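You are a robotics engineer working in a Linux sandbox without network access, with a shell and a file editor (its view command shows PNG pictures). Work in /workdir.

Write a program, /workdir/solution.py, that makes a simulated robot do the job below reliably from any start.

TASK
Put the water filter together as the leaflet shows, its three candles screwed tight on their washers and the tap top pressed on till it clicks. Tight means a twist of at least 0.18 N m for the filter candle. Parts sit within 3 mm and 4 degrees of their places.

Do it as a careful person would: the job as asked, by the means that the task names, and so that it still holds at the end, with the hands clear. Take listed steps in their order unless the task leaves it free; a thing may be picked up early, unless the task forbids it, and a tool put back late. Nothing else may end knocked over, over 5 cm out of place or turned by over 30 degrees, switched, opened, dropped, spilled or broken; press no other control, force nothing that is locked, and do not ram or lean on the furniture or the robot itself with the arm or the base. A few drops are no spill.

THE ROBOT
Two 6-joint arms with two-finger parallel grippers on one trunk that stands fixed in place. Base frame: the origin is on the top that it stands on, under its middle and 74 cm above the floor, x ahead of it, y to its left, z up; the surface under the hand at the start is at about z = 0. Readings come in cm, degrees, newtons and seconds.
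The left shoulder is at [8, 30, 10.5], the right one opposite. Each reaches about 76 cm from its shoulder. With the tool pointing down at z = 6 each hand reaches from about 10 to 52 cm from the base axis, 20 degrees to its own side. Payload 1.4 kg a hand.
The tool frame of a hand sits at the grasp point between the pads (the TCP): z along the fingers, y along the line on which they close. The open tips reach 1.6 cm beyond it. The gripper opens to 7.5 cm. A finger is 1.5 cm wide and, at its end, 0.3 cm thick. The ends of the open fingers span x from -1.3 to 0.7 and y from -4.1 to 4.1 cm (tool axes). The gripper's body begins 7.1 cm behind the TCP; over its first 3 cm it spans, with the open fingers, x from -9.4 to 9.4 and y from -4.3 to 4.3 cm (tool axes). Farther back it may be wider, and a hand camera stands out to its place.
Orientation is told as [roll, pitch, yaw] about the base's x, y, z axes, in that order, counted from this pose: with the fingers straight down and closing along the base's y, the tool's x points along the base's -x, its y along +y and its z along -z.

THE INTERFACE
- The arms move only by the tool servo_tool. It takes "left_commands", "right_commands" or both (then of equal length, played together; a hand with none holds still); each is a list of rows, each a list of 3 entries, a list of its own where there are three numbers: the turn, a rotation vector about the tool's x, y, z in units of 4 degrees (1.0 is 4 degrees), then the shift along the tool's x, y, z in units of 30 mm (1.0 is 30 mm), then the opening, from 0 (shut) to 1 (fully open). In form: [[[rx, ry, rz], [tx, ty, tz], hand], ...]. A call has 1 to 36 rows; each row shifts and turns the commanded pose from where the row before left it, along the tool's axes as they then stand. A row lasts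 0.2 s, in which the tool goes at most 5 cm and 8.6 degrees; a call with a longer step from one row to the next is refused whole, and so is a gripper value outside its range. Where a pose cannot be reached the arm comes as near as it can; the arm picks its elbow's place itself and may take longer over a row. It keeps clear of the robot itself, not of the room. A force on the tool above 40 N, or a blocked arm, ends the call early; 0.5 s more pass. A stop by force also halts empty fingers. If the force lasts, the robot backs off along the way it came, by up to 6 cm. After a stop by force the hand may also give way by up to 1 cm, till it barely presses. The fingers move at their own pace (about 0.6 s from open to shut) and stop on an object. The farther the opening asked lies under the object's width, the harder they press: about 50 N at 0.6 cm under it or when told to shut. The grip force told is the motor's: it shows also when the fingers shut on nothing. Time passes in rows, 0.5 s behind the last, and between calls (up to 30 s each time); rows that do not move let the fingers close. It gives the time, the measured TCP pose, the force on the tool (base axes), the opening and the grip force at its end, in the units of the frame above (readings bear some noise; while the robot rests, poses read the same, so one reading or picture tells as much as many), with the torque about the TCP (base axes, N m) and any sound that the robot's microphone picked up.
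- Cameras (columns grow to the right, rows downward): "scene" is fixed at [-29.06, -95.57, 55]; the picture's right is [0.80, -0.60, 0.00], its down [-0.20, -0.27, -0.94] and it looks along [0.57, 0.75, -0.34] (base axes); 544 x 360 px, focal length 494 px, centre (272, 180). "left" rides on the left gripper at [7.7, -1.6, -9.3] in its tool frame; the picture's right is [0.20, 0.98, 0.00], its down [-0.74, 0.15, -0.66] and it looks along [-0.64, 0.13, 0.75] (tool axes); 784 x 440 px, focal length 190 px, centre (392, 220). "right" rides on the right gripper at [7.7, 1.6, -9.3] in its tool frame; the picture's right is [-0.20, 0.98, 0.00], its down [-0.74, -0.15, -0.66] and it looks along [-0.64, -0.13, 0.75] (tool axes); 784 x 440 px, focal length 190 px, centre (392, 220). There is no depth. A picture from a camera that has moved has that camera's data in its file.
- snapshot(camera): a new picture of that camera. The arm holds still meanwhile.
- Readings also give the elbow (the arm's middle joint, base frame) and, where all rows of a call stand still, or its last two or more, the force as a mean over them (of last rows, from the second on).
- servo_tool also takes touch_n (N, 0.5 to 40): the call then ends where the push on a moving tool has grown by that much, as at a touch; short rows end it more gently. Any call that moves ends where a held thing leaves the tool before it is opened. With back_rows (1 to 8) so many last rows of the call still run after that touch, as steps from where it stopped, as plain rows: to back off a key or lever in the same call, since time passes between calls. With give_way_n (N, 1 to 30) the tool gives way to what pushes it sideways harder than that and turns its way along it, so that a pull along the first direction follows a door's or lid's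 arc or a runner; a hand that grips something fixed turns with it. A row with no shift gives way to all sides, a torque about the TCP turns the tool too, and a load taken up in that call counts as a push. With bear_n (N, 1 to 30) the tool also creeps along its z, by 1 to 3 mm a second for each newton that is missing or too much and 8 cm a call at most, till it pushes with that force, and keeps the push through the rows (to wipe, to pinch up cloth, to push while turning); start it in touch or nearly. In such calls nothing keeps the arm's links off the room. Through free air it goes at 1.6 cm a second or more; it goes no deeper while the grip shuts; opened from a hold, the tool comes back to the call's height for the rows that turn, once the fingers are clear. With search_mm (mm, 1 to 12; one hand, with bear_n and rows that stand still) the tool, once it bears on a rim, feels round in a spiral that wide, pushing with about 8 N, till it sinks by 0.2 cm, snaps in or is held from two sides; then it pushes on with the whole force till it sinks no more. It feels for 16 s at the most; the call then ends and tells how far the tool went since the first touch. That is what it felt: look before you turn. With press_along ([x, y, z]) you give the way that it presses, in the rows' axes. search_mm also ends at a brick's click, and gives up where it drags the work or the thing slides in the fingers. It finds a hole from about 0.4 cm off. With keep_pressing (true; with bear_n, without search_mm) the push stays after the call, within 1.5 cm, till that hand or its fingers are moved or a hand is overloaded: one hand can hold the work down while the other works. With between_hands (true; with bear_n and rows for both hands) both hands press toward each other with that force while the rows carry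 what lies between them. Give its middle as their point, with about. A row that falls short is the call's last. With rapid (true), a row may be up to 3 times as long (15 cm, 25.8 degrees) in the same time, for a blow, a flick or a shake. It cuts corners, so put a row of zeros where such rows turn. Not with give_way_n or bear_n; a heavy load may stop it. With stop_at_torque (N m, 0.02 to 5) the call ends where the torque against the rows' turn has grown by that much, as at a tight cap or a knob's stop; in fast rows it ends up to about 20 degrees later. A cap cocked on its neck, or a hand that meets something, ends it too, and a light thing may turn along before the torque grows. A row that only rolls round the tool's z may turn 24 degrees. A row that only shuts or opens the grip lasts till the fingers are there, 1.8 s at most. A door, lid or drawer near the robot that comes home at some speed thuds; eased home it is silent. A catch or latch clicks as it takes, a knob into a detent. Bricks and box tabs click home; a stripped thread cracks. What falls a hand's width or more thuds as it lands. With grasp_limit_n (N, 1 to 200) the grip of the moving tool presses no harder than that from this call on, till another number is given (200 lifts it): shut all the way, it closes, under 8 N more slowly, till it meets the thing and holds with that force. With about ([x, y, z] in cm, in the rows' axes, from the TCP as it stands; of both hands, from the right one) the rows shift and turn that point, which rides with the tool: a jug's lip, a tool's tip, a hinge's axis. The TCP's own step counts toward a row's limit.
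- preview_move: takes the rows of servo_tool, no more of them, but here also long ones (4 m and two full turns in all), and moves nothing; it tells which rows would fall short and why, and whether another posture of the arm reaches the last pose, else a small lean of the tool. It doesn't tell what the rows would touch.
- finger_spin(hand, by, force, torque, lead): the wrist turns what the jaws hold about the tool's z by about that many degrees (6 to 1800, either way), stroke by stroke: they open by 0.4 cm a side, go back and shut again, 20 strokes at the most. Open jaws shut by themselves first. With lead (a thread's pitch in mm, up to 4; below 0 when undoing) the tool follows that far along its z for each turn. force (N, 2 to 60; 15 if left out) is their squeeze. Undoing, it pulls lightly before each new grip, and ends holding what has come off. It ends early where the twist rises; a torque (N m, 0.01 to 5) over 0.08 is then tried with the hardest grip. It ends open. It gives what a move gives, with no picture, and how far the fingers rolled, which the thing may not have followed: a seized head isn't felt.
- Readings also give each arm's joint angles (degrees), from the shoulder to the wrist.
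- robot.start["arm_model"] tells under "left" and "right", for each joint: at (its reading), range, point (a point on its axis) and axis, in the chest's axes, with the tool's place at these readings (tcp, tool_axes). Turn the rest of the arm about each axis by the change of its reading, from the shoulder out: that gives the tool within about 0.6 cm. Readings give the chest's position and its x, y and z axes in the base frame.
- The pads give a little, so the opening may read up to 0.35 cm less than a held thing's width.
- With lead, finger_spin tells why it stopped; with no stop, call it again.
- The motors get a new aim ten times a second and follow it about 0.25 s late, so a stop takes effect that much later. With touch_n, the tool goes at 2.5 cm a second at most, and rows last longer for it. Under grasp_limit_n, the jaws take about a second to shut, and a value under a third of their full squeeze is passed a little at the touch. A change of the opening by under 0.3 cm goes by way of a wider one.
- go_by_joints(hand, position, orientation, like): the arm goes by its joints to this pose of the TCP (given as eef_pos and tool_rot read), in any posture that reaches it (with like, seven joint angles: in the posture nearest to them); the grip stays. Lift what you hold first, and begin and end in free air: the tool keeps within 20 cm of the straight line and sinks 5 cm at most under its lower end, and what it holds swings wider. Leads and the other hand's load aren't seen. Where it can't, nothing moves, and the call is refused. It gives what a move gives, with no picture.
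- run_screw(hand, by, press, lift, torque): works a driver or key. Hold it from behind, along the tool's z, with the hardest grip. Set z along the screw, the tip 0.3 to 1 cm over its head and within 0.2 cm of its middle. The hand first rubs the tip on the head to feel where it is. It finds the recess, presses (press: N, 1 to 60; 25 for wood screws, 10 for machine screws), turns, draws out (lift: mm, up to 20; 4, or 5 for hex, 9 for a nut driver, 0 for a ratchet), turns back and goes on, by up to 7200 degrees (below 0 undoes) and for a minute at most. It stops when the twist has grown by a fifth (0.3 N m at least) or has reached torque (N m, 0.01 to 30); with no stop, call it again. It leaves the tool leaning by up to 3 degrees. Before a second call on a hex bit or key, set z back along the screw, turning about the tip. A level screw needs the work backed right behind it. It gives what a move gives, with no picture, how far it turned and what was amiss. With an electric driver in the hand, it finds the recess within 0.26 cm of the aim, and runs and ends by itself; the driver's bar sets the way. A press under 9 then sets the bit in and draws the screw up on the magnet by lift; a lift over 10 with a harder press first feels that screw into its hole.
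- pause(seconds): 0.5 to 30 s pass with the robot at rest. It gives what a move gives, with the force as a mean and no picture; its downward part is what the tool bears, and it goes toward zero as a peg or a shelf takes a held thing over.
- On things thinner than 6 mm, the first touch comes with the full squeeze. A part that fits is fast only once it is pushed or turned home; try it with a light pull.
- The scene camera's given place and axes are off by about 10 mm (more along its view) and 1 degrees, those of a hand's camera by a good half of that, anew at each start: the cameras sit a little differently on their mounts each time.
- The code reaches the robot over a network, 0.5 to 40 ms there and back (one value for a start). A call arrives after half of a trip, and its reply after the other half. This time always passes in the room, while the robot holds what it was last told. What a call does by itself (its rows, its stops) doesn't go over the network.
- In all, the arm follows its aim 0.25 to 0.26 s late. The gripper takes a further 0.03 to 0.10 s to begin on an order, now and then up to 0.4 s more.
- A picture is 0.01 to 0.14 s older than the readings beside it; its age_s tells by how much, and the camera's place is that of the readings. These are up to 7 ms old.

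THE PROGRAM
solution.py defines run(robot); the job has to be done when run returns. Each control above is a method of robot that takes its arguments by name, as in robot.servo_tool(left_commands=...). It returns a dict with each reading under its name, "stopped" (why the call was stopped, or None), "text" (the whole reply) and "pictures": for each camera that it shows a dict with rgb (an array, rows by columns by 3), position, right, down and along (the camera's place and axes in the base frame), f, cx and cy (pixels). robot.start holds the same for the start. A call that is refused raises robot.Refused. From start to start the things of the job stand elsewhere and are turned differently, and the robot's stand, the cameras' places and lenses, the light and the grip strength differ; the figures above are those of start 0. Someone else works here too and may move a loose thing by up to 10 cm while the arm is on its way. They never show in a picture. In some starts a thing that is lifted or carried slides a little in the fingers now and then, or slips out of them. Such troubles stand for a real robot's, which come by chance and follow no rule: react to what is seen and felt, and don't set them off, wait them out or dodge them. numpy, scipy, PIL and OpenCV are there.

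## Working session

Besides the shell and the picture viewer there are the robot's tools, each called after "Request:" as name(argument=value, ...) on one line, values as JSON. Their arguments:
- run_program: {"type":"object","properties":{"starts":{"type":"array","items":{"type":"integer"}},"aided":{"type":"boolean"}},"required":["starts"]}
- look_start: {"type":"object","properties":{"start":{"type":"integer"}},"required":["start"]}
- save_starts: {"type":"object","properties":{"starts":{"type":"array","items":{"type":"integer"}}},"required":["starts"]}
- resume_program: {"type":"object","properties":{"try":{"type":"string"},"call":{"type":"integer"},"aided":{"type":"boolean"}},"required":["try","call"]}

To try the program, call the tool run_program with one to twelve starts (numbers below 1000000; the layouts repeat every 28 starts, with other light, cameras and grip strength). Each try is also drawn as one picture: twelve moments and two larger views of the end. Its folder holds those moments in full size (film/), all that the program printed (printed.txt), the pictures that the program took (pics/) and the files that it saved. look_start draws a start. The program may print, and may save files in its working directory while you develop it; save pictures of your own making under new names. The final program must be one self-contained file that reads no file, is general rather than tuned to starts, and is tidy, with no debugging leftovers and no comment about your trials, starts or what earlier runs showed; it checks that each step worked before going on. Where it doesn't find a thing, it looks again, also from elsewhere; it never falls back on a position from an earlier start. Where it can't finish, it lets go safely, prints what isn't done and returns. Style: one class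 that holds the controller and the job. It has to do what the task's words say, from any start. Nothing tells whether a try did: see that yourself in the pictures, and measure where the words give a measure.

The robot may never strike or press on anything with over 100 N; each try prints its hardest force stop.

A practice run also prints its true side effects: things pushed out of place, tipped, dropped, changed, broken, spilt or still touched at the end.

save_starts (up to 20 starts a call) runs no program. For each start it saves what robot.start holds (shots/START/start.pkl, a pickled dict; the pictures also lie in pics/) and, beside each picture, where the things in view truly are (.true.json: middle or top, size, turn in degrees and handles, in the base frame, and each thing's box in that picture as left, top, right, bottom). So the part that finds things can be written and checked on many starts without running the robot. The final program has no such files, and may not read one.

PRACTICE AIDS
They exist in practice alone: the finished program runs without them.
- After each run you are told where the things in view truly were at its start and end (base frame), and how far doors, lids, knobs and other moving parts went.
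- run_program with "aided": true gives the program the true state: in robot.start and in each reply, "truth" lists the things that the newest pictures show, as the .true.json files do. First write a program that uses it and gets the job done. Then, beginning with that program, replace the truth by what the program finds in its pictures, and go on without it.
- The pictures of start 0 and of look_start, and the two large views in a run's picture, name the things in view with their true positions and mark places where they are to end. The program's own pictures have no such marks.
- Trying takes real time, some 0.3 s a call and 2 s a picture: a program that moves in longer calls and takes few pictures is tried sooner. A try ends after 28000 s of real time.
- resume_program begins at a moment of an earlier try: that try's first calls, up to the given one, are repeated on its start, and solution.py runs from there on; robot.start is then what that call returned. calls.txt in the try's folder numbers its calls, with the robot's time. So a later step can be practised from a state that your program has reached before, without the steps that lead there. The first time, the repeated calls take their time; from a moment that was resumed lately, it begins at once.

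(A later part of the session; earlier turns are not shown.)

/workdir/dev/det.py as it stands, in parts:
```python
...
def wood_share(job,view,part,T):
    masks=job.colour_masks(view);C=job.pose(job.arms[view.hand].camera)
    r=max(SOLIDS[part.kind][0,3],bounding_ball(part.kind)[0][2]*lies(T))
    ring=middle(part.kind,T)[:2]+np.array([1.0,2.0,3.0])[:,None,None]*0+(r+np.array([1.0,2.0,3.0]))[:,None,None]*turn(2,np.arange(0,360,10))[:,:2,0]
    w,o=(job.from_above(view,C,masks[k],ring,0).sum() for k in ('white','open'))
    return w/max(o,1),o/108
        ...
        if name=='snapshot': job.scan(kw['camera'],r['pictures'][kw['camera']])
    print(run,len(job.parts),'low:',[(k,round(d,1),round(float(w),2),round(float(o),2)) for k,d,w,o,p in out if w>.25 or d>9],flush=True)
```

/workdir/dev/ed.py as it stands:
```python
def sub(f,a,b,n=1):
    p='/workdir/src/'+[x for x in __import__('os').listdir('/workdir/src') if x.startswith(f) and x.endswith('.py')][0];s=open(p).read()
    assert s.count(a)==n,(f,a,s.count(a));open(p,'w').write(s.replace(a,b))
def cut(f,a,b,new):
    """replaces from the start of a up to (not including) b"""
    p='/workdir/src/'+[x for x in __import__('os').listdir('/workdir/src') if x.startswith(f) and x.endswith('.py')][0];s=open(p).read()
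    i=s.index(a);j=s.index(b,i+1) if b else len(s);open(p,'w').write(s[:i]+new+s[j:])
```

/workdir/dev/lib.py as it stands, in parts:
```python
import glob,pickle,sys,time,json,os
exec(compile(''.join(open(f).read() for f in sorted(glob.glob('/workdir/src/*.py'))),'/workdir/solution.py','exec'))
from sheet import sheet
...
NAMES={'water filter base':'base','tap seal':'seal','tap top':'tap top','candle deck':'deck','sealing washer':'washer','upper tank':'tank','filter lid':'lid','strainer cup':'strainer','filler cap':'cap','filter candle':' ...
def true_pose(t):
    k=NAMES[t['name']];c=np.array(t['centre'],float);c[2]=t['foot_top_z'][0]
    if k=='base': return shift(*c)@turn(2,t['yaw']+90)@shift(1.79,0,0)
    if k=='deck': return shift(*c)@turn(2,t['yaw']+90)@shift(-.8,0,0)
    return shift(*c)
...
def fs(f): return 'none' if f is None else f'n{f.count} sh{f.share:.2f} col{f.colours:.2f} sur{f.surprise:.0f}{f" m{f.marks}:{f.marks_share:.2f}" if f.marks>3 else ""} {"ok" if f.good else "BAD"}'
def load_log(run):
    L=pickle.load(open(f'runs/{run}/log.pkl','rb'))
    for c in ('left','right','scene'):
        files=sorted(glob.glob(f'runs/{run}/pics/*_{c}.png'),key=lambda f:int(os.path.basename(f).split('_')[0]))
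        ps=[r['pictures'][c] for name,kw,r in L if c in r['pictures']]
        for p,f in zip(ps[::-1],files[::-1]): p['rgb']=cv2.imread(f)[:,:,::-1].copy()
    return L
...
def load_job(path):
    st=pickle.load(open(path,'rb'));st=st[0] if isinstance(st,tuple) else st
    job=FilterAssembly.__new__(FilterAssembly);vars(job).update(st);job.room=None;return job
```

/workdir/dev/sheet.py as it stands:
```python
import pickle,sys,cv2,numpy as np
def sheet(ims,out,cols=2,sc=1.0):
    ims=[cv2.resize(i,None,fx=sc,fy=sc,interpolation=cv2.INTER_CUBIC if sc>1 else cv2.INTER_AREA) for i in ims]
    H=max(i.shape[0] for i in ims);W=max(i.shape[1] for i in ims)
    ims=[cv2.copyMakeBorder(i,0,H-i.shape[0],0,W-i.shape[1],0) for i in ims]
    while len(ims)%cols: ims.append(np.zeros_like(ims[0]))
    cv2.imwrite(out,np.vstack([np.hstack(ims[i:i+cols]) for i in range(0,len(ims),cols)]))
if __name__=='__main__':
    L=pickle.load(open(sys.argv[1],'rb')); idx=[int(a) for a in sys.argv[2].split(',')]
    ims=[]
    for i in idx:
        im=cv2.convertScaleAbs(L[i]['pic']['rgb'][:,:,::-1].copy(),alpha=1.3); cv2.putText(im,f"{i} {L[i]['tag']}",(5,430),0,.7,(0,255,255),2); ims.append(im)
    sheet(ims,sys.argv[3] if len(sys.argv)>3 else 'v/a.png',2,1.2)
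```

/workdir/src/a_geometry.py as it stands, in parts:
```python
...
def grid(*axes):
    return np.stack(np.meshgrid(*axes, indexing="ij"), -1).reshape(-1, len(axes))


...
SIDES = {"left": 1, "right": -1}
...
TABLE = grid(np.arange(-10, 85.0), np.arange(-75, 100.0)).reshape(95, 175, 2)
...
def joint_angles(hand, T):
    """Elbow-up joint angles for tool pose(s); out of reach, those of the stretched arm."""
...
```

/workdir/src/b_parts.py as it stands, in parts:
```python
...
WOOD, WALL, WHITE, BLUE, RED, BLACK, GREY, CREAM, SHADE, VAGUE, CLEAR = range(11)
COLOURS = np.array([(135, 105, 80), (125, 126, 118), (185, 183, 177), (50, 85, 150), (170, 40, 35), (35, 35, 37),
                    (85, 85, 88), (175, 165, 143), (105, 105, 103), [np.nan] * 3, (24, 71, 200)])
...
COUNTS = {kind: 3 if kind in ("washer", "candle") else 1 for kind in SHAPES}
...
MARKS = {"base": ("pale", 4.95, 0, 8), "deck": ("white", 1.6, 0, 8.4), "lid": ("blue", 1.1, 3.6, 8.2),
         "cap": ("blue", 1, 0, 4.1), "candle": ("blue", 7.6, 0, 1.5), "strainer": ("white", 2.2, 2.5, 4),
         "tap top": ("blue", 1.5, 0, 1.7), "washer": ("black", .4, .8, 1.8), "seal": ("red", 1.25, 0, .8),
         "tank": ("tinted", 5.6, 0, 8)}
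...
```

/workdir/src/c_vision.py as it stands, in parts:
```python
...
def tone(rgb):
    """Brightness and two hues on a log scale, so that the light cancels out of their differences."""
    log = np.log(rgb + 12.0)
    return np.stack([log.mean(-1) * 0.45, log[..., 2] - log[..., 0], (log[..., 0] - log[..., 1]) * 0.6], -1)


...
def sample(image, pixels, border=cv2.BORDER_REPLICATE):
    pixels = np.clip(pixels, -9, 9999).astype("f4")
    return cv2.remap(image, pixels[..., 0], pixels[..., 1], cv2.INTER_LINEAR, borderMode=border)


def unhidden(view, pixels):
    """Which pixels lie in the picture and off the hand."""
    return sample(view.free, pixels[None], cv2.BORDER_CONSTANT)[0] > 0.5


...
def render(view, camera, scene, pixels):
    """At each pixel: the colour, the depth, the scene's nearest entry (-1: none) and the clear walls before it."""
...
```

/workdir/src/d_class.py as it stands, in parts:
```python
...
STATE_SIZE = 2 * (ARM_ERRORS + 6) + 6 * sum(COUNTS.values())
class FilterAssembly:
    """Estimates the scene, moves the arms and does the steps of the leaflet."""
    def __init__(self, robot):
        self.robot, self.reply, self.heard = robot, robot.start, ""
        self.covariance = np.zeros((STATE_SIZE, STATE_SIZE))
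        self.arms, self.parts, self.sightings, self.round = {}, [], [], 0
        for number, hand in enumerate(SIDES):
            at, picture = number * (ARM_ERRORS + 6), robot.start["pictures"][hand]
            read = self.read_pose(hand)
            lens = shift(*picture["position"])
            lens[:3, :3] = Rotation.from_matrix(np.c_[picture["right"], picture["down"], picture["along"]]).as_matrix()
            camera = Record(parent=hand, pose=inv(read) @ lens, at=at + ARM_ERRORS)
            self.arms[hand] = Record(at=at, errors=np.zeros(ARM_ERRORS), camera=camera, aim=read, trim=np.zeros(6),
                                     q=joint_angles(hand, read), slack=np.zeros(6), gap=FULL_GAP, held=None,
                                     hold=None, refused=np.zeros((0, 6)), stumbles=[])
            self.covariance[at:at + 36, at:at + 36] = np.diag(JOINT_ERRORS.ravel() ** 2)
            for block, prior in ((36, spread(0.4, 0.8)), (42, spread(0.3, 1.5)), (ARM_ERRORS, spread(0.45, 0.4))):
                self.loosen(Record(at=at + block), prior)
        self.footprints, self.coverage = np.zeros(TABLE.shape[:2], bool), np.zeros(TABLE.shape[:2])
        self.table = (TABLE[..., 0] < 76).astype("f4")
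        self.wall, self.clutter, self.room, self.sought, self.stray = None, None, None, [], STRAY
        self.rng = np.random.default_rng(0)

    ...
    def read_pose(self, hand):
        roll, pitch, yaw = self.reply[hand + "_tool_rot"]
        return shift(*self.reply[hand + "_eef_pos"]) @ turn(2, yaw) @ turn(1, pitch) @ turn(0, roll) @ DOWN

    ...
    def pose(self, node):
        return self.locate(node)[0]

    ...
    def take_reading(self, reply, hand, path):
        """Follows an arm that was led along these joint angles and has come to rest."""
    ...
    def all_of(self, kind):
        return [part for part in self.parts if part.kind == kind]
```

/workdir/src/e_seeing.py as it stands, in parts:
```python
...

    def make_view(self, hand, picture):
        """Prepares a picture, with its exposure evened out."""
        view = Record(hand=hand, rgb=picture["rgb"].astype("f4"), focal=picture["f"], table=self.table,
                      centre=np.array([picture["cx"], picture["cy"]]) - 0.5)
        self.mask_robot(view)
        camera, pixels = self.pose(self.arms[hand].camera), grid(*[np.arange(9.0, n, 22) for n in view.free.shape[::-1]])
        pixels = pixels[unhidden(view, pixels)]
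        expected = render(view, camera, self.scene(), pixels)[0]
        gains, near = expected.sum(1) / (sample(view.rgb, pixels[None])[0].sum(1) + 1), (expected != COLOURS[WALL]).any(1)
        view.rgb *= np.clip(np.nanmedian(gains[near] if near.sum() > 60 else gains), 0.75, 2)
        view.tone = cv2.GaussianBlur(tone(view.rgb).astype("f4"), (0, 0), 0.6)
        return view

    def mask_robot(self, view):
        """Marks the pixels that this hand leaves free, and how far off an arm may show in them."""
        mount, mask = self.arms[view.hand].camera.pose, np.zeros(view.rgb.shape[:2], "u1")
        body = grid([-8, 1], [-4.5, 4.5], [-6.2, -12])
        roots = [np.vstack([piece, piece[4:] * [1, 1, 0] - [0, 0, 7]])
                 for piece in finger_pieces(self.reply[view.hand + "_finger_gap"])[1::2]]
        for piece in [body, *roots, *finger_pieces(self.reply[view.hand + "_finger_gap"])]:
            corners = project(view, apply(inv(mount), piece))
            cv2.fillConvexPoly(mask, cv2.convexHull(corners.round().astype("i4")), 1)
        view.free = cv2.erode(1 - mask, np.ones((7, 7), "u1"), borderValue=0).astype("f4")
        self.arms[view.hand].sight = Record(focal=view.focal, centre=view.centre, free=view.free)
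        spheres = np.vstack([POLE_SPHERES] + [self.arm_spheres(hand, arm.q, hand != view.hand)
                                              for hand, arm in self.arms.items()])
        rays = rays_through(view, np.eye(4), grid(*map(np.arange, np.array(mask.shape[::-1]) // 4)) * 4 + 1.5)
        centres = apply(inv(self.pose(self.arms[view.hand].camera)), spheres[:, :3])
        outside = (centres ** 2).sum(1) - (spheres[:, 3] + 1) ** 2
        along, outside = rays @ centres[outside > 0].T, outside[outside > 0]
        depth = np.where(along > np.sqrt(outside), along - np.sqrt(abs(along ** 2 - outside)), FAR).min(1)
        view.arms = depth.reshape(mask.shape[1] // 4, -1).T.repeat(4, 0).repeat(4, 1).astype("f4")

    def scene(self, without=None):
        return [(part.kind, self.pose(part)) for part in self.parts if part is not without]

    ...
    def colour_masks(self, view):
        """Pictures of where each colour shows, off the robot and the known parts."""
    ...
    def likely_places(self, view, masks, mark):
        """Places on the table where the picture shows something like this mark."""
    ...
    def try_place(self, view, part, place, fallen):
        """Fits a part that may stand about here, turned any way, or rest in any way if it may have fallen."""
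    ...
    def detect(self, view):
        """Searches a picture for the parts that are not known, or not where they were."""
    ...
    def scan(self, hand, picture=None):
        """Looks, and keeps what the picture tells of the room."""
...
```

View /workdir/v/a.png

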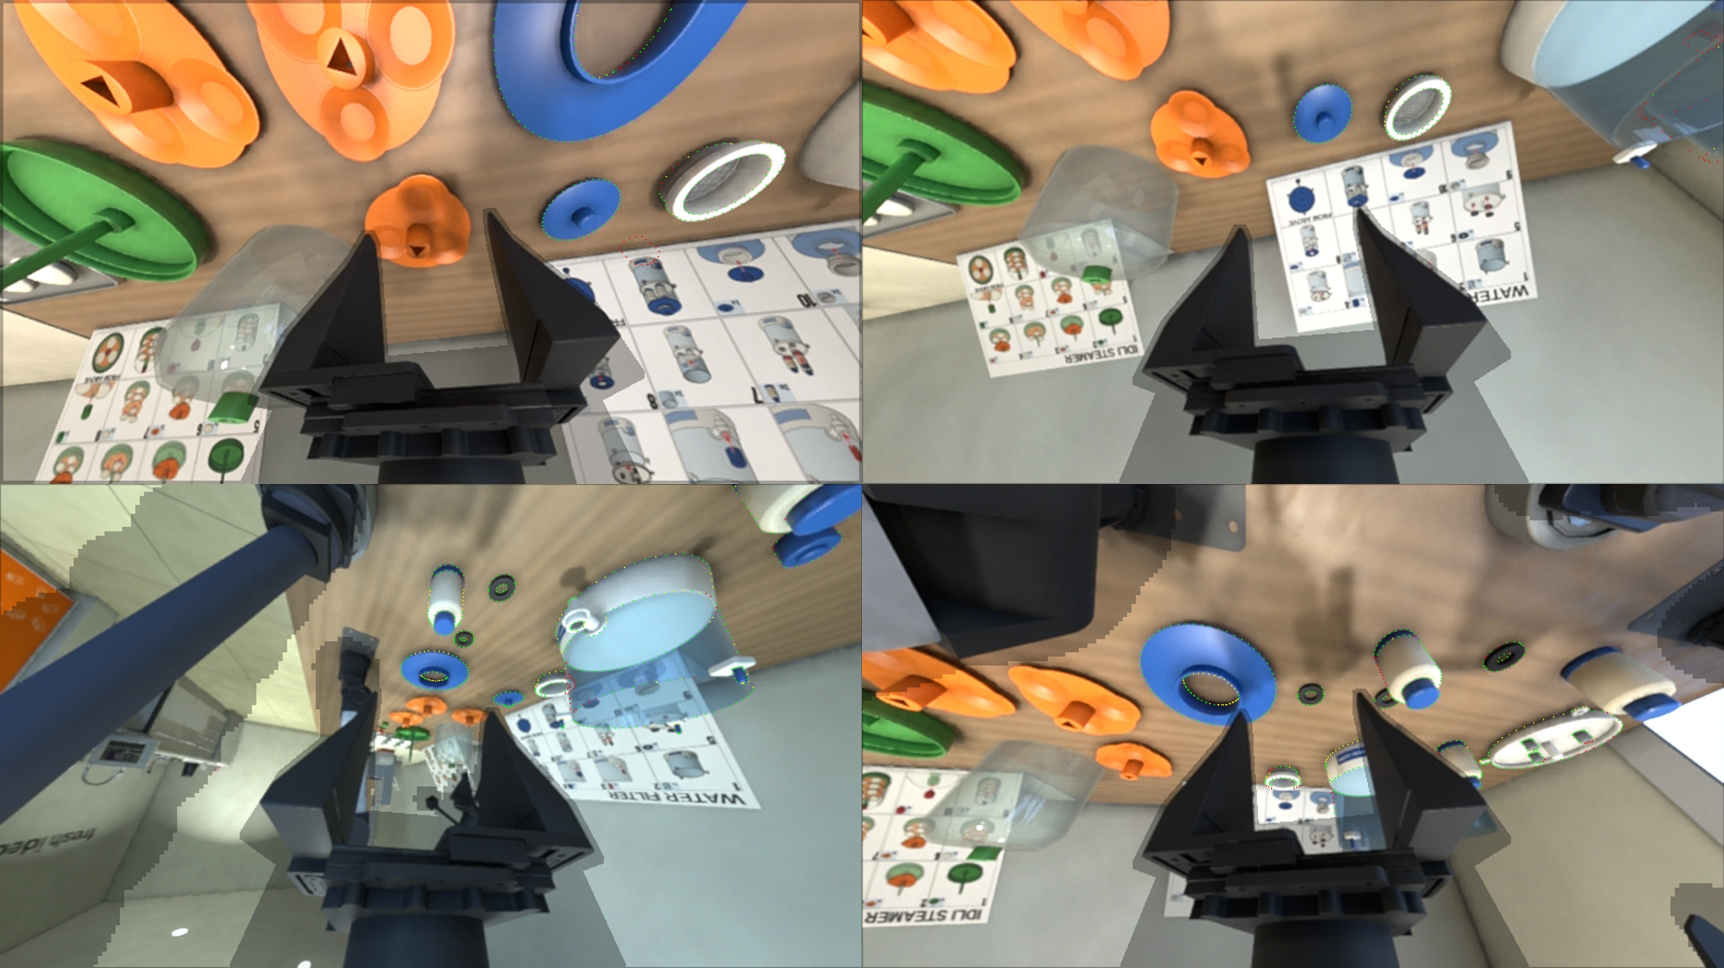

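```bash
cd /workdir && cat > dev/cast.py <<'E'
from lib import *
for run in sys.argv[1:]:
    L=load_log(run);stop=int([l for l in open(f'runs/{run}/notes.txt') if l.startswith('checkpoint 0')][0].split()[-1])+1
    job=load_job(f'runs/{run}/ck_0.pkl');res={h:[] for h in SIDES}
    for p in job.parts:p.upset=False
    for n,(name,kw,r) in enumerate(L[:stop]):
        for h in SIDES:
            if h in r['pictures'] and name in('start','snapshot'):
                job.reply=r
                for g in SIDES: job.arms[g].q=joint_angles(g,job.read_pose(g))
                v=job.make_view(h,r['pictures'][h]);C=job.pose(job.arms[h].camera);px=grid(np.arange(9.,784,11),np.arange(9.,440,11));px=px[unhidden(v,px)]
                e=render(v,C,job.scene(),px)[0];t=sample(v.tone,px[None])[0]
                w=(e==COLOURS[WOOD]).all(1);wh=(e==COLOURS[WHITE]).all(1)
                res[h].append([*np.median(t[w],0),*(np.median(t[wh],0) if wh.sum()>15 else [np.nan]*3)])
    print(run.ljust(12),*[f'| {h[0]} wood {np.median(a[:,1]):.2f}±{a[:,1].std():.2f} {np.median(a[:,2]):.3f}±{a[:,2].std():.3f} white {np.nanmedian(a[:,4]):.2f} {np.nanmedian(a[:,5]):.3f}' for h in SIDES for a in [np.array(res[h])]],flush=True)
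print(tone(COLOURS[[WOOD,WHITE]]))
E
(OMP_NUM_THREADS=1 python3 -W ignore dev/cast.py $(ls -d runs/02[12]*/ runs/028*/ | xargs -n1 basename) > /tmp/d1.txt 2>&1 &  OMP_NUM_THREADS=1 python3 -W ignore dev/cast.py $(ls -d runs/02[357]*/ | xargs -n1 basename) > /tmp/d2.txt 2>&1; wait); cat /tmp/d1.txt /tmp/d2.txt
```

```text
Traceback (most recent call last):
  File "/workdir/dev/cast.py", line 11, in <module>
    v=job.make_view(h,r['pictures'][h]);C=job.pose(job.arms[h].camera);px=grid(np.arange(9.,784,11),np.arange(9.,440,11));px=px[unhidden(v,px)]
  File "/workdir/solution.py", line 787, in make_view
    view = Record(hand=hand, rgb=picture["rgb"].astype("f4"), focal=picture["f"], table=self.table,
                                                                                        ^^^^^^^^^^
AttributeError: 'FilterAssembly' object has no attribute 'table'
Traceback (most recent call last):
  File "/workdir/dev/cast.py", line 10, in <module>
    for g in SIDES: job.arms[g].q=joint_angles(g,job.read_pose(g))
                                                 ~~~~~~~~~~~~~^^^
  File "/workdir/solution.py", line 696, in read_pose
    roll, pitch, yaw = self.reply[hand + "_tool_rot"]
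                       ~~~~~~~~~~^^^^^^^^^^^^^^^^^^^^
KeyError: 'left_tool_rot'
```

```bash
cd /workdir && python3 - <<'E'
s=open('dev/cast.py').read()
s=s.replace("    for p in job.parts:p.upset=False\n","    for p in job.parts:p.upset=False\n    job.table=((job.clutter==0)&(TABLE[...,0]<76)&(TABLE[...,1]<job.wall)).astype('f4')\n")
s=s.replace("        for h in SIDES:\n            if h in r","        if 'left_tool_rot' in r: job.reply=r\n        for h in SIDES:\n            if h in r").replace("                job.reply=r\n","")
open('dev/cast.py','w').write(s)
E
(OMP_NUM_THREADS=1 python3 -W ignore dev/cast.py $(ls -d runs/02[12]*/ runs/028*/ | xargs -n1 basename) > /tmp/d1.txt 2>&1 &  OMP_NUM_THREADS=1 python3 -W ignore dev/cast.py $(ls -d runs/02[357]*/ | grep -v start43| xargs -n1 basename) > /tmp/d2.txt 2>&1; wait); cat /tmp/d1.txt /tmp/d2.txt
```

```text
021_start0   | l wood -0.34±0.03 0.092±0.005 white -0.05 0.002 | r wood -0.39±0.03 0.105±0.007 white -0.10 0.019
021_start1   | l wood -0.36±0.03 0.099±0.006 white -0.05 0.008 | r wood -0.35±0.08 0.105±0.017 white -0.15 0.051
021_start2   | l wood -0.38±0.05 0.092±0.009 white -0.07 0.001 | r wood -0.39±0.04 0.102±0.008 white -0.14 0.027
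021_start3   | l wood -0.39±0.05 0.094±0.009 white -0.10 0.007 | r wood -0.39±0.03 0.098±0.006 white -0.14 0.021
021_start4   | l wood -0.36±0.06 0.091±0.012 white -0.05 -0.000 | r wood -0.40±0.03 0.102±0.006 white -0.16 0.034
021_start5   | l wood -0.34±0.02 0.076±0.004 white -0.02 -0.015 | r wood -0.40±0.04 0.090±0.009 white -0.13 0.009
022_start10  | l wood -0.35±0.02 0.094±0.003 white -0.04 0.004 | r wood -0.42±0.04 0.109±0.007 white -0.12 0.025
022_start11  | l wood -0.36±0.02 0.083±0.003 white -0.03 -0.009 | r wood -0.38±0.04 0.086±0.007 white -0.07 -0.002
022_start6   | l wood -0.36±0.01 0.092±0.002 white -0.04 0.001 | r wood -0.37±0.04 0.097±0.009 white -0.06 0.011
022_start7   | l wood -0.37±0.01 0.087±0.002 white -0.05 -0.003 | r wood -0.37±0.03 0.089±0.007 white -0.06 0.000
022_start8   | l wood -0.33±0.03 0.089±0.005 white -0.02 0.001 | r wood -0.27±0.04 0.082±0.009 white -0.02 0.001
022_start9   | l wood -0.37±0.01 0.095±0.002 white -0.05 0.003 | r wood -0.32±0.04 0.081±0.008 white -0.03 -0.004
028_start22  | l wood -0.39±0.03 0.108±0.005 white -0.07 0.015 | r wood -0.34±0.02 0.083±0.004 white -0.02 -0.010
028_start25  | l wood -0.35±0.02 0.088±0.004 white -0.03 -0.005 | r wood -0.43±0.05 0.125±0.010 white -0.13 0.035
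028_start26  | l wood -0.33±0.03 0.091±0.005 white -0.03 0.003 | r wood -0.41±0.03 0.114±0.006 white -0.13 0.029
[[ 2.14 -0.47  0.14]
 [ 2.37 -0.04  0.01]]
023_start34  | l wood -0.23±0.02 0.044±0.004 white 0.11 -0.053 | r wood -0.32±0.03 0.088±0.006 white -0.02 0.001
023_start35  | l wood -0.36±0.02 0.091±0.004 white -0.04 -0.001 | r wood -0.36±0.03 0.096±0.007 white -0.08 0.013
023_start38  | l wood -0.40±0.03 0.104±0.005 white -0.08 0.012 | r wood -0.41±0.03 0.112±0.007 white -0.13 0.032
023_start39  | l wood -0.36±0.02 0.089±0.004 white 0.00 -0.011 | r wood -0.41±0.04 0.105±0.009 white -0.12 0.024
023_start40  | l wood -0.37±0.03 0.097±0.004 white -0.03 0.002 | r wood -0.38±0.04 0.101±0.008 white -0.14 0.026
023_start42  | l wood -0.35±0.02 0.090±0.004 white -0.02 -0.005 | r wood -0.43±0.02 0.115±0.006 white -0.08 0.023
023_start45  | l wood -0.41±0.07 0.101±0.030 white -0.09 0.008 | r wood -0.37±0.04 0.089±0.008 white nan nan
023_start46  | l wood -0.33±0.05 0.082±0.008 white -0.02 -0.010 | r wood -0.36±0.01 0.075±0.003 white -0.06 -0.006
023_start48  | l wood -0.41±0.01 0.106±0.002 white -0.07 0.006 | r wood -0.33±0.03 0.093±0.007 white -0.03 0.005
023_start49  | l wood -0.40±0.03 0.108±0.006 white -0.08 0.016 | r wood -0.38±0.03 0.099±0.007 white -0.09 0.012
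023_start50  | l wood -0.40±0.04 0.093±0.007 white -0.08 0.000 | r wood -0.54±0.02 0.149±0.004 white -0.24 0.064
025_start16  | l wood -0.37±0.03 0.091±0.005 white -0.00 -0.008 | r wood -0.43±0.01 0.110±0.004 white -0.13 0.025
025_start19  | l wood -0.38±0.05 0.104±0.009 white -0.10 0.015 | r wood -0.40±0.02 0.108±0.005 white -0.12 0.026
025_start23  | l wood -0.35±0.05 0.085±0.009 white -0.02 -0.011 | r wood -0.43±0.03 0.114±0.006 white -0.12 0.024
025_start24  | l wood -0.39±0.03 0.098±0.006 white -0.08 0.007 | r wood -0.47±0.03 0.134±0.007 white -0.14 0.041
027_start14  | l wood -0.37±0.02 0.096±0.004 white -0.04 0.000 | r wood -0.34±0.02 0.087±0.004 white -0.06 0.006
027_start18  | l wood -0.40±0.05 0.106±0.008 white -0.06 0.009 | r wood -0.42±0.04 0.112±0.008 white -0.14 0.029
027_start20  | l wood -0.28±0.02 0.049±0.002 white 0.06 -0.047 | r wood -0.37±0.04 0.098±0.007 white -0.07 0.011
027_start21  | l wood -0.37±0.03 0.092±0.005 white -0.05 -0.005 | r wood -0.39±0.03 0.101±0.007 white -0.09 0.013
[[ 2.14 -0.47  0.14]
 [ 2.37 -0.04  0.01]]
```

```bash
cd /workdir && cp -r src /tmp/src_bak2 && cd dev && cat > _e.py <<'E'
from ed import *
cut('e_','    def make_view(','    def mask_robot','''    def make_view(self, hand, picture):
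        """Prepares a picture, with its exposure evened out, and its colour cast as far as the table top tells it."""
        view = Record(hand=hand, rgb=picture["rgb"].astype("f4"), focal=picture["f"], table=self.table,
                      centre=np.array([picture["cx"], picture["cy"]]) - 0.5)
        self.mask_robot(view)
        arm, pixels = self.arms[hand], grid(*[np.arange(9.0, n, 22) for n in view.free.shape[::-1]])
        pixels = pixels[unhidden(view, pixels)]
        expected = render(view, self.pose(arm.camera), self.scene(), pixels)[0]
        seen, near = sample(view.rgb, pixels[None])[0] + 1, (expected != COLOURS[WALL]).any(1)
        gains = expected.sum(1) / seen.sum(1)
        casts = (expected / seen / gains[:, None])[(expected == COLOURS[WOOD]).all(1)]
        arm.casts = np.vstack([arm.casts, casts[abs(casts - 1).max(1) < 0.16]])[:5000]
        view.rgb *= np.median(arm.casts, 0) * np.clip(np.nanmedian(gains[near] if near.sum() > 60 else gains), 0.75, 2)
        view.tone = cv2.GaussianBlur(tone(view.rgb).astype("f4"), (0, 0), 0.6)
        return view

''')
sub('d_','hold=None, refused=np.zeros((0, 6)), stumbles=[])','hold=None, refused=np.zeros((0, 6)), stumbles=[], casts=np.ones((1, 3)))')
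sub('b_','(135, 105, 80)','(130, 108, 86)')
E
python3 _e.py; cd ..; sed -i "s/for k in ('white','open'))/for k in ('wood','open'))/; s/if w>.25 or d>9/if w<.4 or d>9/" dev/det.py; sed -i "s/    for p in job.parts:p.upset=False/    for p in job.parts:p.upset=False\n    for a in job.arms.values():a.casts=np.ones((1,3))/" dev/cast.py;  OMP_NUM_THREADS=1 python3 -W ignore dev/cast.py 023_start34 023_start50 027_start20 021_start1 022_start8; (OMP_NUM_THREADS=1 python3 dev/det.py $(ls -d runs/02[12]*/ runs/028*/ | xargs -n1 basename) > /tmp/d1.txt 2>&1 &  OMP_NUM_THREADS=1 python3 dev/det.py $(ls -d runs/02[457]*/ | xargs -n1 basename) > /tmp/d2.txt 2>&1; wait); cat /tmp/d1.txt /tmp/d2.txt | sed 's/np.float64//g' | grep -v '14 low: \[\]' | cut -c1-250
```

```text
023_start34  | l wood -0.36±0.01 0.098±0.002 white -0.03 0.001 | r wood -0.36±0.02 0.097±0.005 white -0.07 0.010
023_start50  | l wood -0.38±0.04 0.101±0.006 white -0.06 0.009 | r wood -0.40±0.02 0.108±0.004 white -0.10 0.021
027_start20  | l wood -0.37±0.01 0.099±0.001 white -0.02 0.002 | r wood -0.37±0.03 0.099±0.006 white -0.05 0.010
021_start1   | l wood -0.37±0.03 0.101±0.005 white -0.06 0.009 | r wood -0.33±0.06 0.096±0.014 white -0.13 0.036
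022_start8   | l wood -0.36±0.02 0.099±0.003 white -0.06 0.011 | r wood -0.33±0.02 0.092±0.005 white -0.06 0.009
[[ 2.15 -0.37  0.1 ]
 [ 2.37 -0.04  0.01]]
021_start1 14 low: [('cap', (5.0), 0.24, 1.0)]
021_start5 13 low: []
022_start6 13 low: [('candle', (0.5), 0.32, 0.45)]
028_start25 14 low: [('tank', (1.5), 0.37, 0.65)]
028_start26 14 low: [('tap top', (42.0), 0.0, 1.0)]
024_start10 14 low: [('washer', (0.6), 0.1, 1.0)]
024_start11 13 low: []
024_start12 13 low: []
024_start15 13 low: []
024_start8 13 low: []
024_start9 13 low: []
027_start18 13 low: []
027_start20 13 low: []
027_start21 14 low: [('candle', (0.9), 0.36, 0.31)]
```

```bash
cd /workdir && cat > dev/det2.py <<'E'
from lib import *
# det2.py RUN... : replays the surveys; counts for each kind in how many single views a forgotten part is found again
import collections,copy
tot=collections.Counter();fal=collections.Counter()
for run in sys.argv[1:]:
    L=load_log(run);stop=int([l for l in open(f'runs/{run}/notes.txt') if l.startswith('checkpoint 0')][0].split()[-1])+1
    truth={}
    for _,_,r in L[:stop]:
        for t in r.get('truth',[]):
            if t['name'] in NAMES: truth[t['name'],round(t['centre'][0]),round(t['centre'][1])]=t
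    job=FilterAssembly(Record(start=L[0][2]));views=[]
    for h in SIDES: job.scan(h,L[0][2]['pictures'][h])
    for n,(name,kw,r) in enumerate(L[:stop]):
        if name=='servo_tool': job.take_reading(r,'left' if 'left_commands' in kw else 'right',[])
        if name=='snapshot':
            v=job.scan(kw['camera'],r['pictures'][kw['camera']])
            if len(job.sightings)<5: continue
            for kinds in (['base','washer','cap'],['tank','candle','seal','strainer'],['deck','lid','tap top']):
                j=copy.copy(job);j.arms=copy.deepcopy(job.arms);j.covariance=job.covariance.copy();j.parts=[copy.copy(p) for p in job.parts if p.kind not in kinds];j.detect(v)
                for p in j.parts:
                    if p.kind in kinds:
                        d=min([norm(true_pose(t)[:2,3]-p.pose[:2,3]) for t in truth.values() if NAMES[t['name']]==p.kind],default=99)
                        (tot if d<7 else fal)[p.kind]+=1
    print(run,[k for k in COUNTS if len(job.all_of(k))<COUNTS[k]],flush=True)
print(sorted(tot.items()),fal)
E
R="021_start5 022_start6 024_start11 024_start12 024_start15 024_start8 024_start9 027_start18 027_start20 023_start34 023_start50 022_start11 025_start24 025_start19"
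mkdir -p /tmp/old/dev && sed 's#/workdir/src#/tmp/src_bak2#' dev/lib.py > /tmp/old/dev/lib.py && cp dev/det2.py dev/sheet.py /tmp/old/dev/ && (OMP_NUM_THREADS=1 python3 dev/det2.py $R > /tmp/d1.txt 2>&1 &  OMP_NUM_THREADS=1 python3 /tmp/old/dev/det2.py $R > /tmp/d2.txt 2>&1; wait); cat /tmp/d1.txt /tmp/d2.txt | grep -v '\[\]'
```

```text
021_start5 ['tank']
022_start6 ['tank']
024_start11 ['tank']
024_start12 ['tank']
024_start15 ['tank']
024_start8 ['strainer']
024_start9 ['deck']
027_start18 ['tank']
027_start20 ['seal']
023_start34 ['strainer']
[('base', 50), ('candle', 132), ('cap', 42), ('deck', 38), ('lid', 59), ('seal', 27), ('strainer', 24), ('tank', 11), ('tap top', 57), ('washer', 128)] Counter({'tap top': 2})
024_start9 ['deck']
027_start20 ['seal']
022_start11 ['seal']
[('base', 50), ('candle', 132), ('cap', 42), ('deck', 38), ('lid', 57), ('seal', 27), ('strainer', 31), ('tank', 17), ('tap top', 56), ('washer', 137)] Counter({'tap top': 2})
```

```bash
cd /workdir && rm -rf /tmp/src_b3 && cp -r src /tmp/src_b3 && sed -i 's/(130, 108, 86)/(135, 105, 80)/' /tmp/src_b3/b_parts.py && sed -i 's#casts = (expected / seen / gains\[:, None\])#casts = (np.array([130,108,86])*320/324 / seen / gains[:, None])#' /tmp/src_b3/e_seeing.py && sed 's#/workdir/src#/tmp/src_b3#' dev/lib.py > /tmp/old/dev/lib.py
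cat > dev/tankc.py <<'E'
from lib import *
# colour of the tank's wall over wood, of white, black, etc. after the balance
acc={}
for run in sys.argv[1:]:
    L=load_log(run);stop=int([l for l in open(f'runs/{run}/notes.txt') if l.startswith('checkpoint 0')][0].split()[-1])+1
    job=load_job(f'runs/{run}/ck_0.pkl')
    for p in job.parts:p.upset=False
    for a in job.arms.values():a.casts=np.ones((1,3))
    job.table=((job.clutter==0)&(TABLE[...,0]<76)&(TABLE[...,1]<job.wall)).astype('f4')
    for n,(name,kw,r) in enumerate(L[:stop]):
        if 'left_tool_rot' in r: job.reply=r
        for h in SIDES:
            if h in r['pictures'] and name in('start','snapshot'):
                for g in SIDES: job.arms[g].q=joint_angles(g,job.read_pose(g))
                v=job.make_view(h,r['pictures'][h]);C=job.pose(job.arms[h].camera);px=grid(np.arange(9.,784,5),np.arange(9.,440,5));px=px[unhidden(v,px)]
                e,_,own,lay=render(v,C,job.scene(),px);t=sample(v.rgb,px[None])[0]
                for c in np.unique(e[np.isfinite(e[:,0])].round(),axis=0):
                  for o in np.unique(own):
                    w=(e.round()==c).all(1)&(own==o)
                    if w.sum()>12: acc.setdefault((job.parts[o].kind if o>=0 else '-',*map(int,c),int(lay[w][0])),[]).append(np.median(t[w],0))
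for k,a in sorted(acc.items()):
    if len(a)>8: print(k,len(a),np.median(a,0).round(),tone(np.array(k[1:4])),tone(np.median(a,0)),tone(np.array(a)).std(0))
E
R="021_start5 022_start6 024_start11 024_start12 024_start15 024_start8 024_start9 027_start18 027_start20 023_start34 023_start50 022_start11 025_start24 025_start19"
(OMP_NUM_THREADS=1 python3 -W ignore dev/tankc.py $R > /tmp/d1.txt 2>&1 &  OMP_NUM_THREADS=1 python3 /tmp/old/dev/det2.py $R > /tmp/d2.txt 2>&1; wait); cat /tmp/d1.txt /tmp/d2.txt | grep -v '\[\]'
```

```text
('-', 125, 126, 118, 0) 174 [132. 127. 112.] [ 2.21 -0.05 -0.  ] [ 2.21 -0.15  0.02] [0.06 0.1  0.03]
('-', 130, 108, 86, 0) 174 [128. 107.  86.] [ 2.15 -0.37  0.1 ] [ 2.15 -0.36  0.1 ] [0.02 0.03 0.01]
('base', 50, 85, 150, 0) 25 [ 42.  68. 115.] [ 2.07  0.96 -0.27] [ 1.98  0.86 -0.24] [0.12 0.21 0.06]
('base', 54, 89, 122, 3) 10 [60. 74. 82.] [ 2.06  0.71 -0.26] [ 1.99  0.27 -0.11] [0.03 0.08 0.03]
('base', 68, 105, 136, 2) 82 [ 84. 106. 126.] [ 2.12  0.62 -0.23] [ 2.14  0.37 -0.13] [0.06 0.12 0.04]
('base', 70, 94, 112, 2) 120 [71. 85. 93.] [ 2.08  0.41 -0.15] [ 2.05  0.23 -0.09] [0.07 0.1  0.03]
('base', 91, 114, 128, 1) 72 [119. 140. 154.] [ 2.16  0.31 -0.12] [ 2.25  0.24 -0.09] [0.09 0.07 0.02]
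('base', 94, 100, 100, 1) 29 [ 90.  97. 101.] [ 2.12  0.06 -0.03] [ 2.11  0.1  -0.04] [0.07 0.12 0.03]
('base', 130, 159, 180, 1) 153 [141. 168. 180.] [ 2.3   0.3  -0.11] [ 2.32  0.23 -0.1 ] [0.04 0.04 0.01]
('base', 185, 183, 177, 0) 156 [133. 132. 130.] [ 2.37 -0.04  0.01] [ 2.24 -0.02  0.  ] [0.04 0.09 0.03]
('candle', 50, 85, 150, 0) 180 [ 48.  68. 101.] [ 2.07  0.96 -0.27] [ 1.98  0.63 -0.17] [0.11 0.2  0.07]
('candle', 175, 165, 143, 0) 218 [127. 119. 106.] [ 2.32 -0.19  0.03] [ 2.19 -0.17  0.04] [0.07 0.08 0.02]
('cap', 50, 85, 150, 0) 87 [ 51.  87. 146.] [ 2.07  0.96 -0.27] [ 2.07  0.92 -0.28] [0.05 0.06 0.02]
('deck', 85, 85, 88, 0) 61 [89. 90. 90.] [2.06 0.03 0.  ] [ 2.08  0.01 -0.  ] [0.07 0.04 0.01]
('deck', 185, 183, 177, 0) 101 [153. 149. 141.] [ 2.37 -0.04  0.01] [ 2.28 -0.07  0.01] [0.08 0.03 0.01]
('lid', 50, 85, 150, 0) 106 [ 54.  93. 157.] [ 2.07  0.96 -0.27] [ 2.1   0.94 -0.27] [0.03 0.07 0.03]
('seal', 170, 40, 35, 0) 17 [124.  50.  37.] [ 1.95 -1.35  0.75] [ 1.94 -1.03  0.47] [0.12 0.24 0.13]
('strainer', 59, 92, 125, 2) 14 [ 80. 103. 123.] [ 2.07  0.66 -0.23] [ 2.13  0.38 -0.13] [0.03 0.05 0.02]
('strainer', 77, 98, 115, 1) 11 [ 93. 113. 131.] [ 2.1   0.36 -0.13] [ 2.17  0.3  -0.1 ] [0.03 0.03 0.01]
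('strainer', 94, 141, 182, 2) 23 [ 83. 100. 115.] [ 2.24  0.6  -0.22] [ 2.12  0.29 -0.1 ] [0.1  0.1  0.04]
('strainer', 105, 105, 103, 0) 58 [106. 108. 106.] [ 2.14 -0.02  0.  ] [ 2.15 -0.01 -0.01] [0.03 0.05 0.02]
('strainer', 130, 159, 180, 1) 11 [101. 122. 142.] [ 2.3   0.3  -0.11] [ 2.2   0.31 -0.1 ] [0.07 0.04 0.01]
('strainer', 185, 183, 177, 0) 85 [141. 143. 143.] [ 2.37 -0.04  0.01] [ 2.27  0.01 -0.01] [0.13 0.09 0.03]
('tank', 54, 89, 122, 3) 16 [61. 74. 82.] [ 2.06  0.71 -0.26] [ 1.99  0.26 -0.1 ] [0.02 0.03 0.01]
('tank', 68, 105, 136, 2) 39 [66. 77. 84.] [ 2.12  0.62 -0.23] [ 2.01  0.2  -0.07] [0.03 0.11 0.04]
('tank', 70, 94, 112, 2) 89 [70. 81. 86.] [ 2.08  0.41 -0.15] [ 2.03  0.17 -0.07] [0.05 0.14 0.04]
('tank', 91, 114, 128, 1) 57 [78. 85. 86.] [ 2.16  0.31 -0.12] [ 2.05  0.08 -0.04] [0.04 0.08 0.03]
('tank', 94, 100, 100, 1) 87 [81. 84. 80.] [ 2.12  0.06 -0.03] [ 2.04 -0.01 -0.02] [0.03 0.1  0.03]
('tap top', 50, 85, 150, 0) 64 [ 44.  71. 113.] [ 2.07  0.96 -0.27] [ 1.99  0.8  -0.23] [0.08 0.13 0.05]
('washer', 35, 35, 37, 0) 139 [54. 53. 52.] [1.74 0.04 0.  ] [ 1.88 -0.03  0.01] [0.07 0.07 0.02]
021_start5 ['tank']
022_start6 ['tank']
024_start11 ['tank']
024_start12 ['tank']
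024_start15 ['tank']
024_start8 ['strainer']
024_start9 ['deck', 'tank']
027_start20 ['seal']
[('base', 51), ('candle', 129), ('cap', 42), ('deck', 35), ('lid', 59), ('seal', 28), ('strainer', 28), ('tank', 12), ('tap top', 57), ('washer', 126)] Counter({'tap top': 2})
```

```bash
cd /workdir && sed -i 's/^import collections,copy/import collections,copy\nexec(os.environ.get("X",""))/' dev/det2.py && R="021_start5 022_start6 024_start11 024_start12 024_start15 024_start8 024_start9 027_start18 027_start20 023_start34 023_start50 022_start11 025_start24 025_start19"
(X="COLOURS[CLEAR]=(25,50,115)" OMP_NUM_THREADS=1 python3 dev/det2.py $R > /tmp/d1.txt 2>&1 &  X="COLOURS[CLEAR]=(24,58,150)" OMP_NUM_THREADS=1 python3 dev/det2.py $R > /tmp/d2.txt 2>&1; wait); cat /tmp/d1.txt /tmp/d2.txt | grep -v '\[\]'
```

```text
021_start5 ['tank']
022_start6 ['tank']
024_start11 ['tank']
024_start12 ['tank']
024_start15 ['tank']
027_start18 ['tank']
027_start20 ['seal']
023_start34 ['strainer']
[('base', 51), ('candle', 130), ('cap', 42), ('deck', 39), ('lid', 59), ('seal', 28), ('strainer', 24), ('tank', 13), ('tap top', 57), ('washer', 129)] Counter({'tap top': 2})
021_start5 ['tank']
022_start6 ['tank']
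024_start11 ['tank']
024_start12 ['tank']
024_start15 ['tank']
024_start9 ['deck']
027_start18 ['tank']
027_start20 ['seal']
023_start34 ['strainer']
[('base', 50), ('candle', 132), ('cap', 42), ('deck', 38), ('lid', 58), ('seal', 29), ('strainer', 25), ('tank', 12), ('tap top', 57), ('washer', 128)] Counter({'tap top': 2})
```

```bash
cd /workdir && cat > dev/det3.py <<'E'
from lib import *
import copy
exec(os.environ.get("X",""))
kind=sys.argv[1];ims=[]
for run in sys.argv[2:]:
    L=load_log(run);stop=int([l for l in open(f'runs/{run}/notes.txt') if l.startswith('checkpoint 0')][0].split()[-1])+1
    tt=[true_pose(t) for _,_,r in L[:stop] for t in r.get('truth',[]) if NAMES.get(t['name'])==kind][0]
    job=FilterAssembly(Record(start=L[0][2]))
    for h in SIDES: job.scan(h,L[0][2]['pictures'][h])
    for n,(name,kw,r) in enumerate(L[:stop]):
        if name=='servo_tool': job.take_reading(r,'left' if 'left_commands' in kw else 'right',[])
        if name=='snapshot':
            v=job.scan(kw['camera'],r['pictures'][kw['camera']])
            j=copy.copy(job);j.arms=copy.deepcopy(job.arms);j.covariance=job.covariance.copy();j.parts=[copy.copy(p) for p in job.parts if p.kind!=kind];out=[]
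            j.note=lambda w,view,part,place,fit: part.kind==kind and norm(place-tt[:2,3])<9 and out.append(f'{norm(place-tt[:2,3]):.1f} '+fs(fit))
            j.detect(v);C=job.pose(job.arms[v.hand].camera)
            p=Record(kind=kind,at=min(set(range(108,STATE_SIZE,6))-{p.at for p in j.parts if p.kind!=kind}),seat=None,upset=False);j.parts=[q for q in j.parts if q.kind!=kind];f=j.try_place(v,p,tt[:2,3],False)
            if f or out: print(run,n,v.hand[0],'dist',round(norm(C[:2,3]-tt[:2,3])),'h',round(C[2,3]),out,'| at truth',fs(f))
E
R="021_start5 022_start6 024_start11 024_start12 024_start15 027_start18"
sed 's#/workdir/src#/tmp/src_bak2#' dev/lib.py > /tmp/old/dev/lib.py; cp dev/det3.py /tmp/old/dev/
(X="COLOURS[CLEAR]=(25,50,115)" OMP_NUM_THREADS=1 python3 dev/det3.py tank $R > /tmp/d1.txt 2>&1 &  OMP_NUM_THREADS=1 python3 /tmp/old/dev/det3.py tank $R > /tmp/d2.txt 2>&1; wait); cat /tmp/d1.txt; echo; cat /tmp/d2.txt
```

```text
021_start5 2 l dist 26 h 30 [] | at truth n129 sh0.88 col0.92 sur2 ok
021_start5 4 r dist 61 h 30 ['5.3 n17 sh0.62 col0.82 sur0 ok'] | at truth n17 sh0.69 col0.82 sur1 ok
021_start5 6 l dist 48 h 29 [] | at truth n13 sh0.82 col1.00 sur0 ok
021_start5 14 l dist 47 h 23 [] | at truth n40 sh0.85 col0.97 sur1 ok
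022_start6 2 l dist 22 h 30 [] | at truth n130 sh0.89 col0.96 sur0 ok
022_start6 4 r dist 60 h 28 [] | at truth n15 sh0.30 col0.97 sur0 BAD
022_start6 6 l dist 42 h 30 [] | at truth n78 sh0.87 col1.00 sur0 ok
022_start6 8 r dist 64 h 22 [] | at truth n17 sh0.91 col1.00 sur1 ok
022_start6 14 l dist 42 h 25 ['6.2 n31 sh0.90 col0.97 sur1 ok'] | at truth n45 sh0.91 col0.97 sur1 ok
022_start6 16 r dist 57 h 22 [] | at truth n23 sh0.50 col1.00 sur1 BAD
024_start11 2 l dist 25 h 30 [] | at truth n108 sh0.86 col0.94 sur1 ok
024_start11 4 r dist 56 h 29 ['5.5 n20 sh0.60 col0.99 sur2 BAD'] | at truth n20 sh0.73 col0.98 sur2 ok
024_start11 10 l dist 53 h 25 [] | at truth n58 sh0.84 col0.98 sur0 ok
024_start11 14 l dist 39 h 21 [] | at truth n38 sh0.92 col0.84 sur1 ok
024_start11 18 l dist 12 h 18 [] | at truth n57 sh0.87 col0.99 sur5 ok
024_start12 2 l dist 27 h 29 [] | at truth n62 sh0.81 col0.97 sur15 ok
024_start12 4 r dist 62 h 28 [] | at truth n14 sh0.78 col0.70 sur1 ok
024_start12 10 l dist 46 h 22 ['6.0 n30 sh0.81 col0.99 sur5 ok'] | at truth n30 sh0.81 col0.96 sur1 ok
024_start12 14 l dist 42 h 22 [] | at truth n19 sh0.81 col0.95 sur1 ok
024_start12 16 r dist 64 h 21 [] | at truth n15 sh0.89 col1.00 sur0 ok
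024_start15 2 l dist 34 h 29 [] | at truth n61 sh0.92 col0.90 sur2 ok
024_start15 4 r dist 62 h 29 [] | at truth n58 sh0.81 col0.98 sur0 ok
024_start15 10 l dist 61 h 21 [] | at truth n21 sh0.83 col1.00 sur0 ok
027_start18 2 l dist 34 h 29 [] | at truth n97 sh0.91 col0.93 sur0 ok
027_start18 6 l dist 61 h 21 [] | at truth n30 sh0.87 col1.00 sur0 ok
027_start18 10 l dist 44 h 22 ['4.3 n45 sh0.90 col0.97 sur1 ok'] | at truth n31 sh0.94 col0.96 sur1 ok
027_start18 14 l dist 30 h 23 ['6.0 n44 sh0.85 col0.97 sur1 ok'] | at truth n44 sh0.85 col0.97 sur1 ok
027_start18 20 l dist 10 h 17 [] | at truth n30 sh0.86 col1.00 sur0 ok

021_start5 2 l dist 26 h 29 ['1.3 n129 sh0.89 col0.99 sur1 ok'] | at truth n127 sh0.88 col0.99 sur1 ok
021_start5 4 r dist 60 h 30 ['4.0 n13 sh0.67 col0.87 sur0 ok'] | at truth n13 sh0.67 col0.83 sur1 ok
021_start5 6 l dist 48 h 29 [] | at truth n13 sh0.82 col1.00 sur0 ok
021_start5 14 l dist 47 h 23 [] | at truth n40 sh0.88 col0.97 sur1 ok
022_start6 2 l dist 23 h 30 ['8.5 none', '1.5 n70 sh0.89 col0.99 sur0 ok'] | at truth n72 sh0.88 col0.99 sur0 ok
022_start6 6 l dist 41 h 30 ['4.6 n78 sh0.89 col1.00 sur0 ok'] | at truth n78 sh0.89 col1.00 sur0 ok
022_start6 8 r dist 64 h 23 [] | at truth n16 sh0.90 col1.00 sur1 ok
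022_start6 14 l dist 42 h 25 ['6.2 n49 sh0.93 col0.96 sur1 ok'] | at truth n48 sh0.94 col0.96 sur1 ok
024_start11 2 l dist 25 h 29 ['0.7 n104 sh0.89 col0.99 sur1 ok'] | at truth n111 sh0.85 col0.99 sur0 ok
024_start11 4 r dist 56 h 29 ['8.3 n22 sh0.71 col0.98 sur4 ok'] | at truth n21 sh0.58 col0.98 sur3 BAD
024_start11 10 l dist 53 h 25 [] | at truth n72 sh0.78 col0.98 sur0 ok
024_start11 14 l dist 39 h 21 [] | at truth n38 sh0.93 col0.84 sur1 ok
024_start11 18 l dist 12 h 18 [] | at truth n77 sh0.86 col0.99 sur1 ok
024_start12 2 l dist 26 h 29 ['0.9 n111 sh0.93 col0.98 sur0 ok'] | at truth n117 sh0.92 col0.98 sur0 ok
024_start12 4 r dist 62 h 28 [] | at truth n14 sh0.60 col0.75 sur0 BAD
024_start12 10 l dist 46 h 22 ['6.0 n30 sh0.80 col0.95 sur1 ok'] | at truth n30 sh0.76 col0.95 sur1 ok
024_start12 14 l dist 42 h 22 [] | at truth n14 sh0.80 col0.82 sur1 ok
024_start12 16 r dist 64 h 21 [] | at truth n12 sh0.91 col0.86 sur0 ok
024_start15 2 l dist 34 h 29 ['3.7 n62 sh0.91 col0.99 sur2 ok'] | at truth n63 sh0.91 col0.99 sur2 ok
024_start15 4 r dist 62 h 29 ['5.4 n28 sh0.68 col0.86 sur0 ok'] | at truth n28 sh0.68 col0.85 sur0 ok
024_start15 10 l dist 61 h 21 [] | at truth n21 sh0.82 col1.00 sur0 ok
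027_start18 2 l dist 34 h 29 ['2.3 n117 sh0.91 col0.98 sur1 ok'] | at truth n117 sh0.89 col0.98 sur1 ok
027_start18 6 l dist 61 h 21 [] | at truth n30 sh0.85 col1.00 sur0 ok
027_start18 10 l dist 44 h 22 ['6.5 n41 sh0.84 col0.96 sur1 ok'] | at truth n41 sh0.84 col0.96 sur1 ok
027_start18 14 l dist 30 h 23 ['6.1 n55 sh0.82 col0.97 sur0 ok'] | at truth n56 sh0.83 col0.97 sur0 ok
027_start18 20 l dist 10 h 18 [] | at truth n47 sh0.83 col1.00 sur2 ok
```

```bash
cd /workdir && cat > dev/det4.py <<'E'
from lib import *
import copy
ims=[]
for run in sys.argv[2:]:
    L=load_log(run)
    job=FilterAssembly(Record(start=L[0][2]))
    for h in SIDES: job.scan(h,L[0][2]['pictures'][h])
    job.take_reading(L[1][2],'left',[]);v=job.scan('left',L[2][2]['pictures']['left'])
    job.parts=[p for p in job.parts if p.kind!='tank'];m=job.colour_masks(v)
    print(run,np.median(getattr(job.arms['left'],'casts',np.ones((1,3))),0),list(job.likely_places(v,m,MARKS['tank'])))
    im=v.rgb[:,:,::-1].clip(0,255).astype('u1').copy();im2=im.copy();im2[m['tinted']>0]=(255,0,255);ims+=[im,im2]
sheet(ims,sys.argv[1],2,1)
E
cp dev/det4.py /tmp/old/dev/; python3 dev/det4.py v/a1.png 021_start5 024_start12; python3 /tmp/old/dev/det4.py v/a2.png 021_start5 024_start12; python3 -c "
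import cv2,numpy as np
a,b=cv2.imread('v/a1.png'),cv2.imread('v/a2.png');cv2.imwrite('v/a.png',cv2.resize(np.hstack([a,b[:,b.shape[1]//2:]]),None,fx=.7,fy=.7))"
```

```text
021_start5 [1.13 0.96 0.9 ] [array([ 54., -12.]), array([50.,  2.])]
024_start12 [1.11 0.97 0.91] [array([ 56., -12.]), array([52., -3.]), array([45.,  4.])]
021_start5 [1. 1. 1.] [array([50., -4.]), array([54., 27.]), array([66., 27.])]
024_start12 [1. 1. 1.] [array([55., 28.]), array([67., 30.]), array([73.,  8.])]
```

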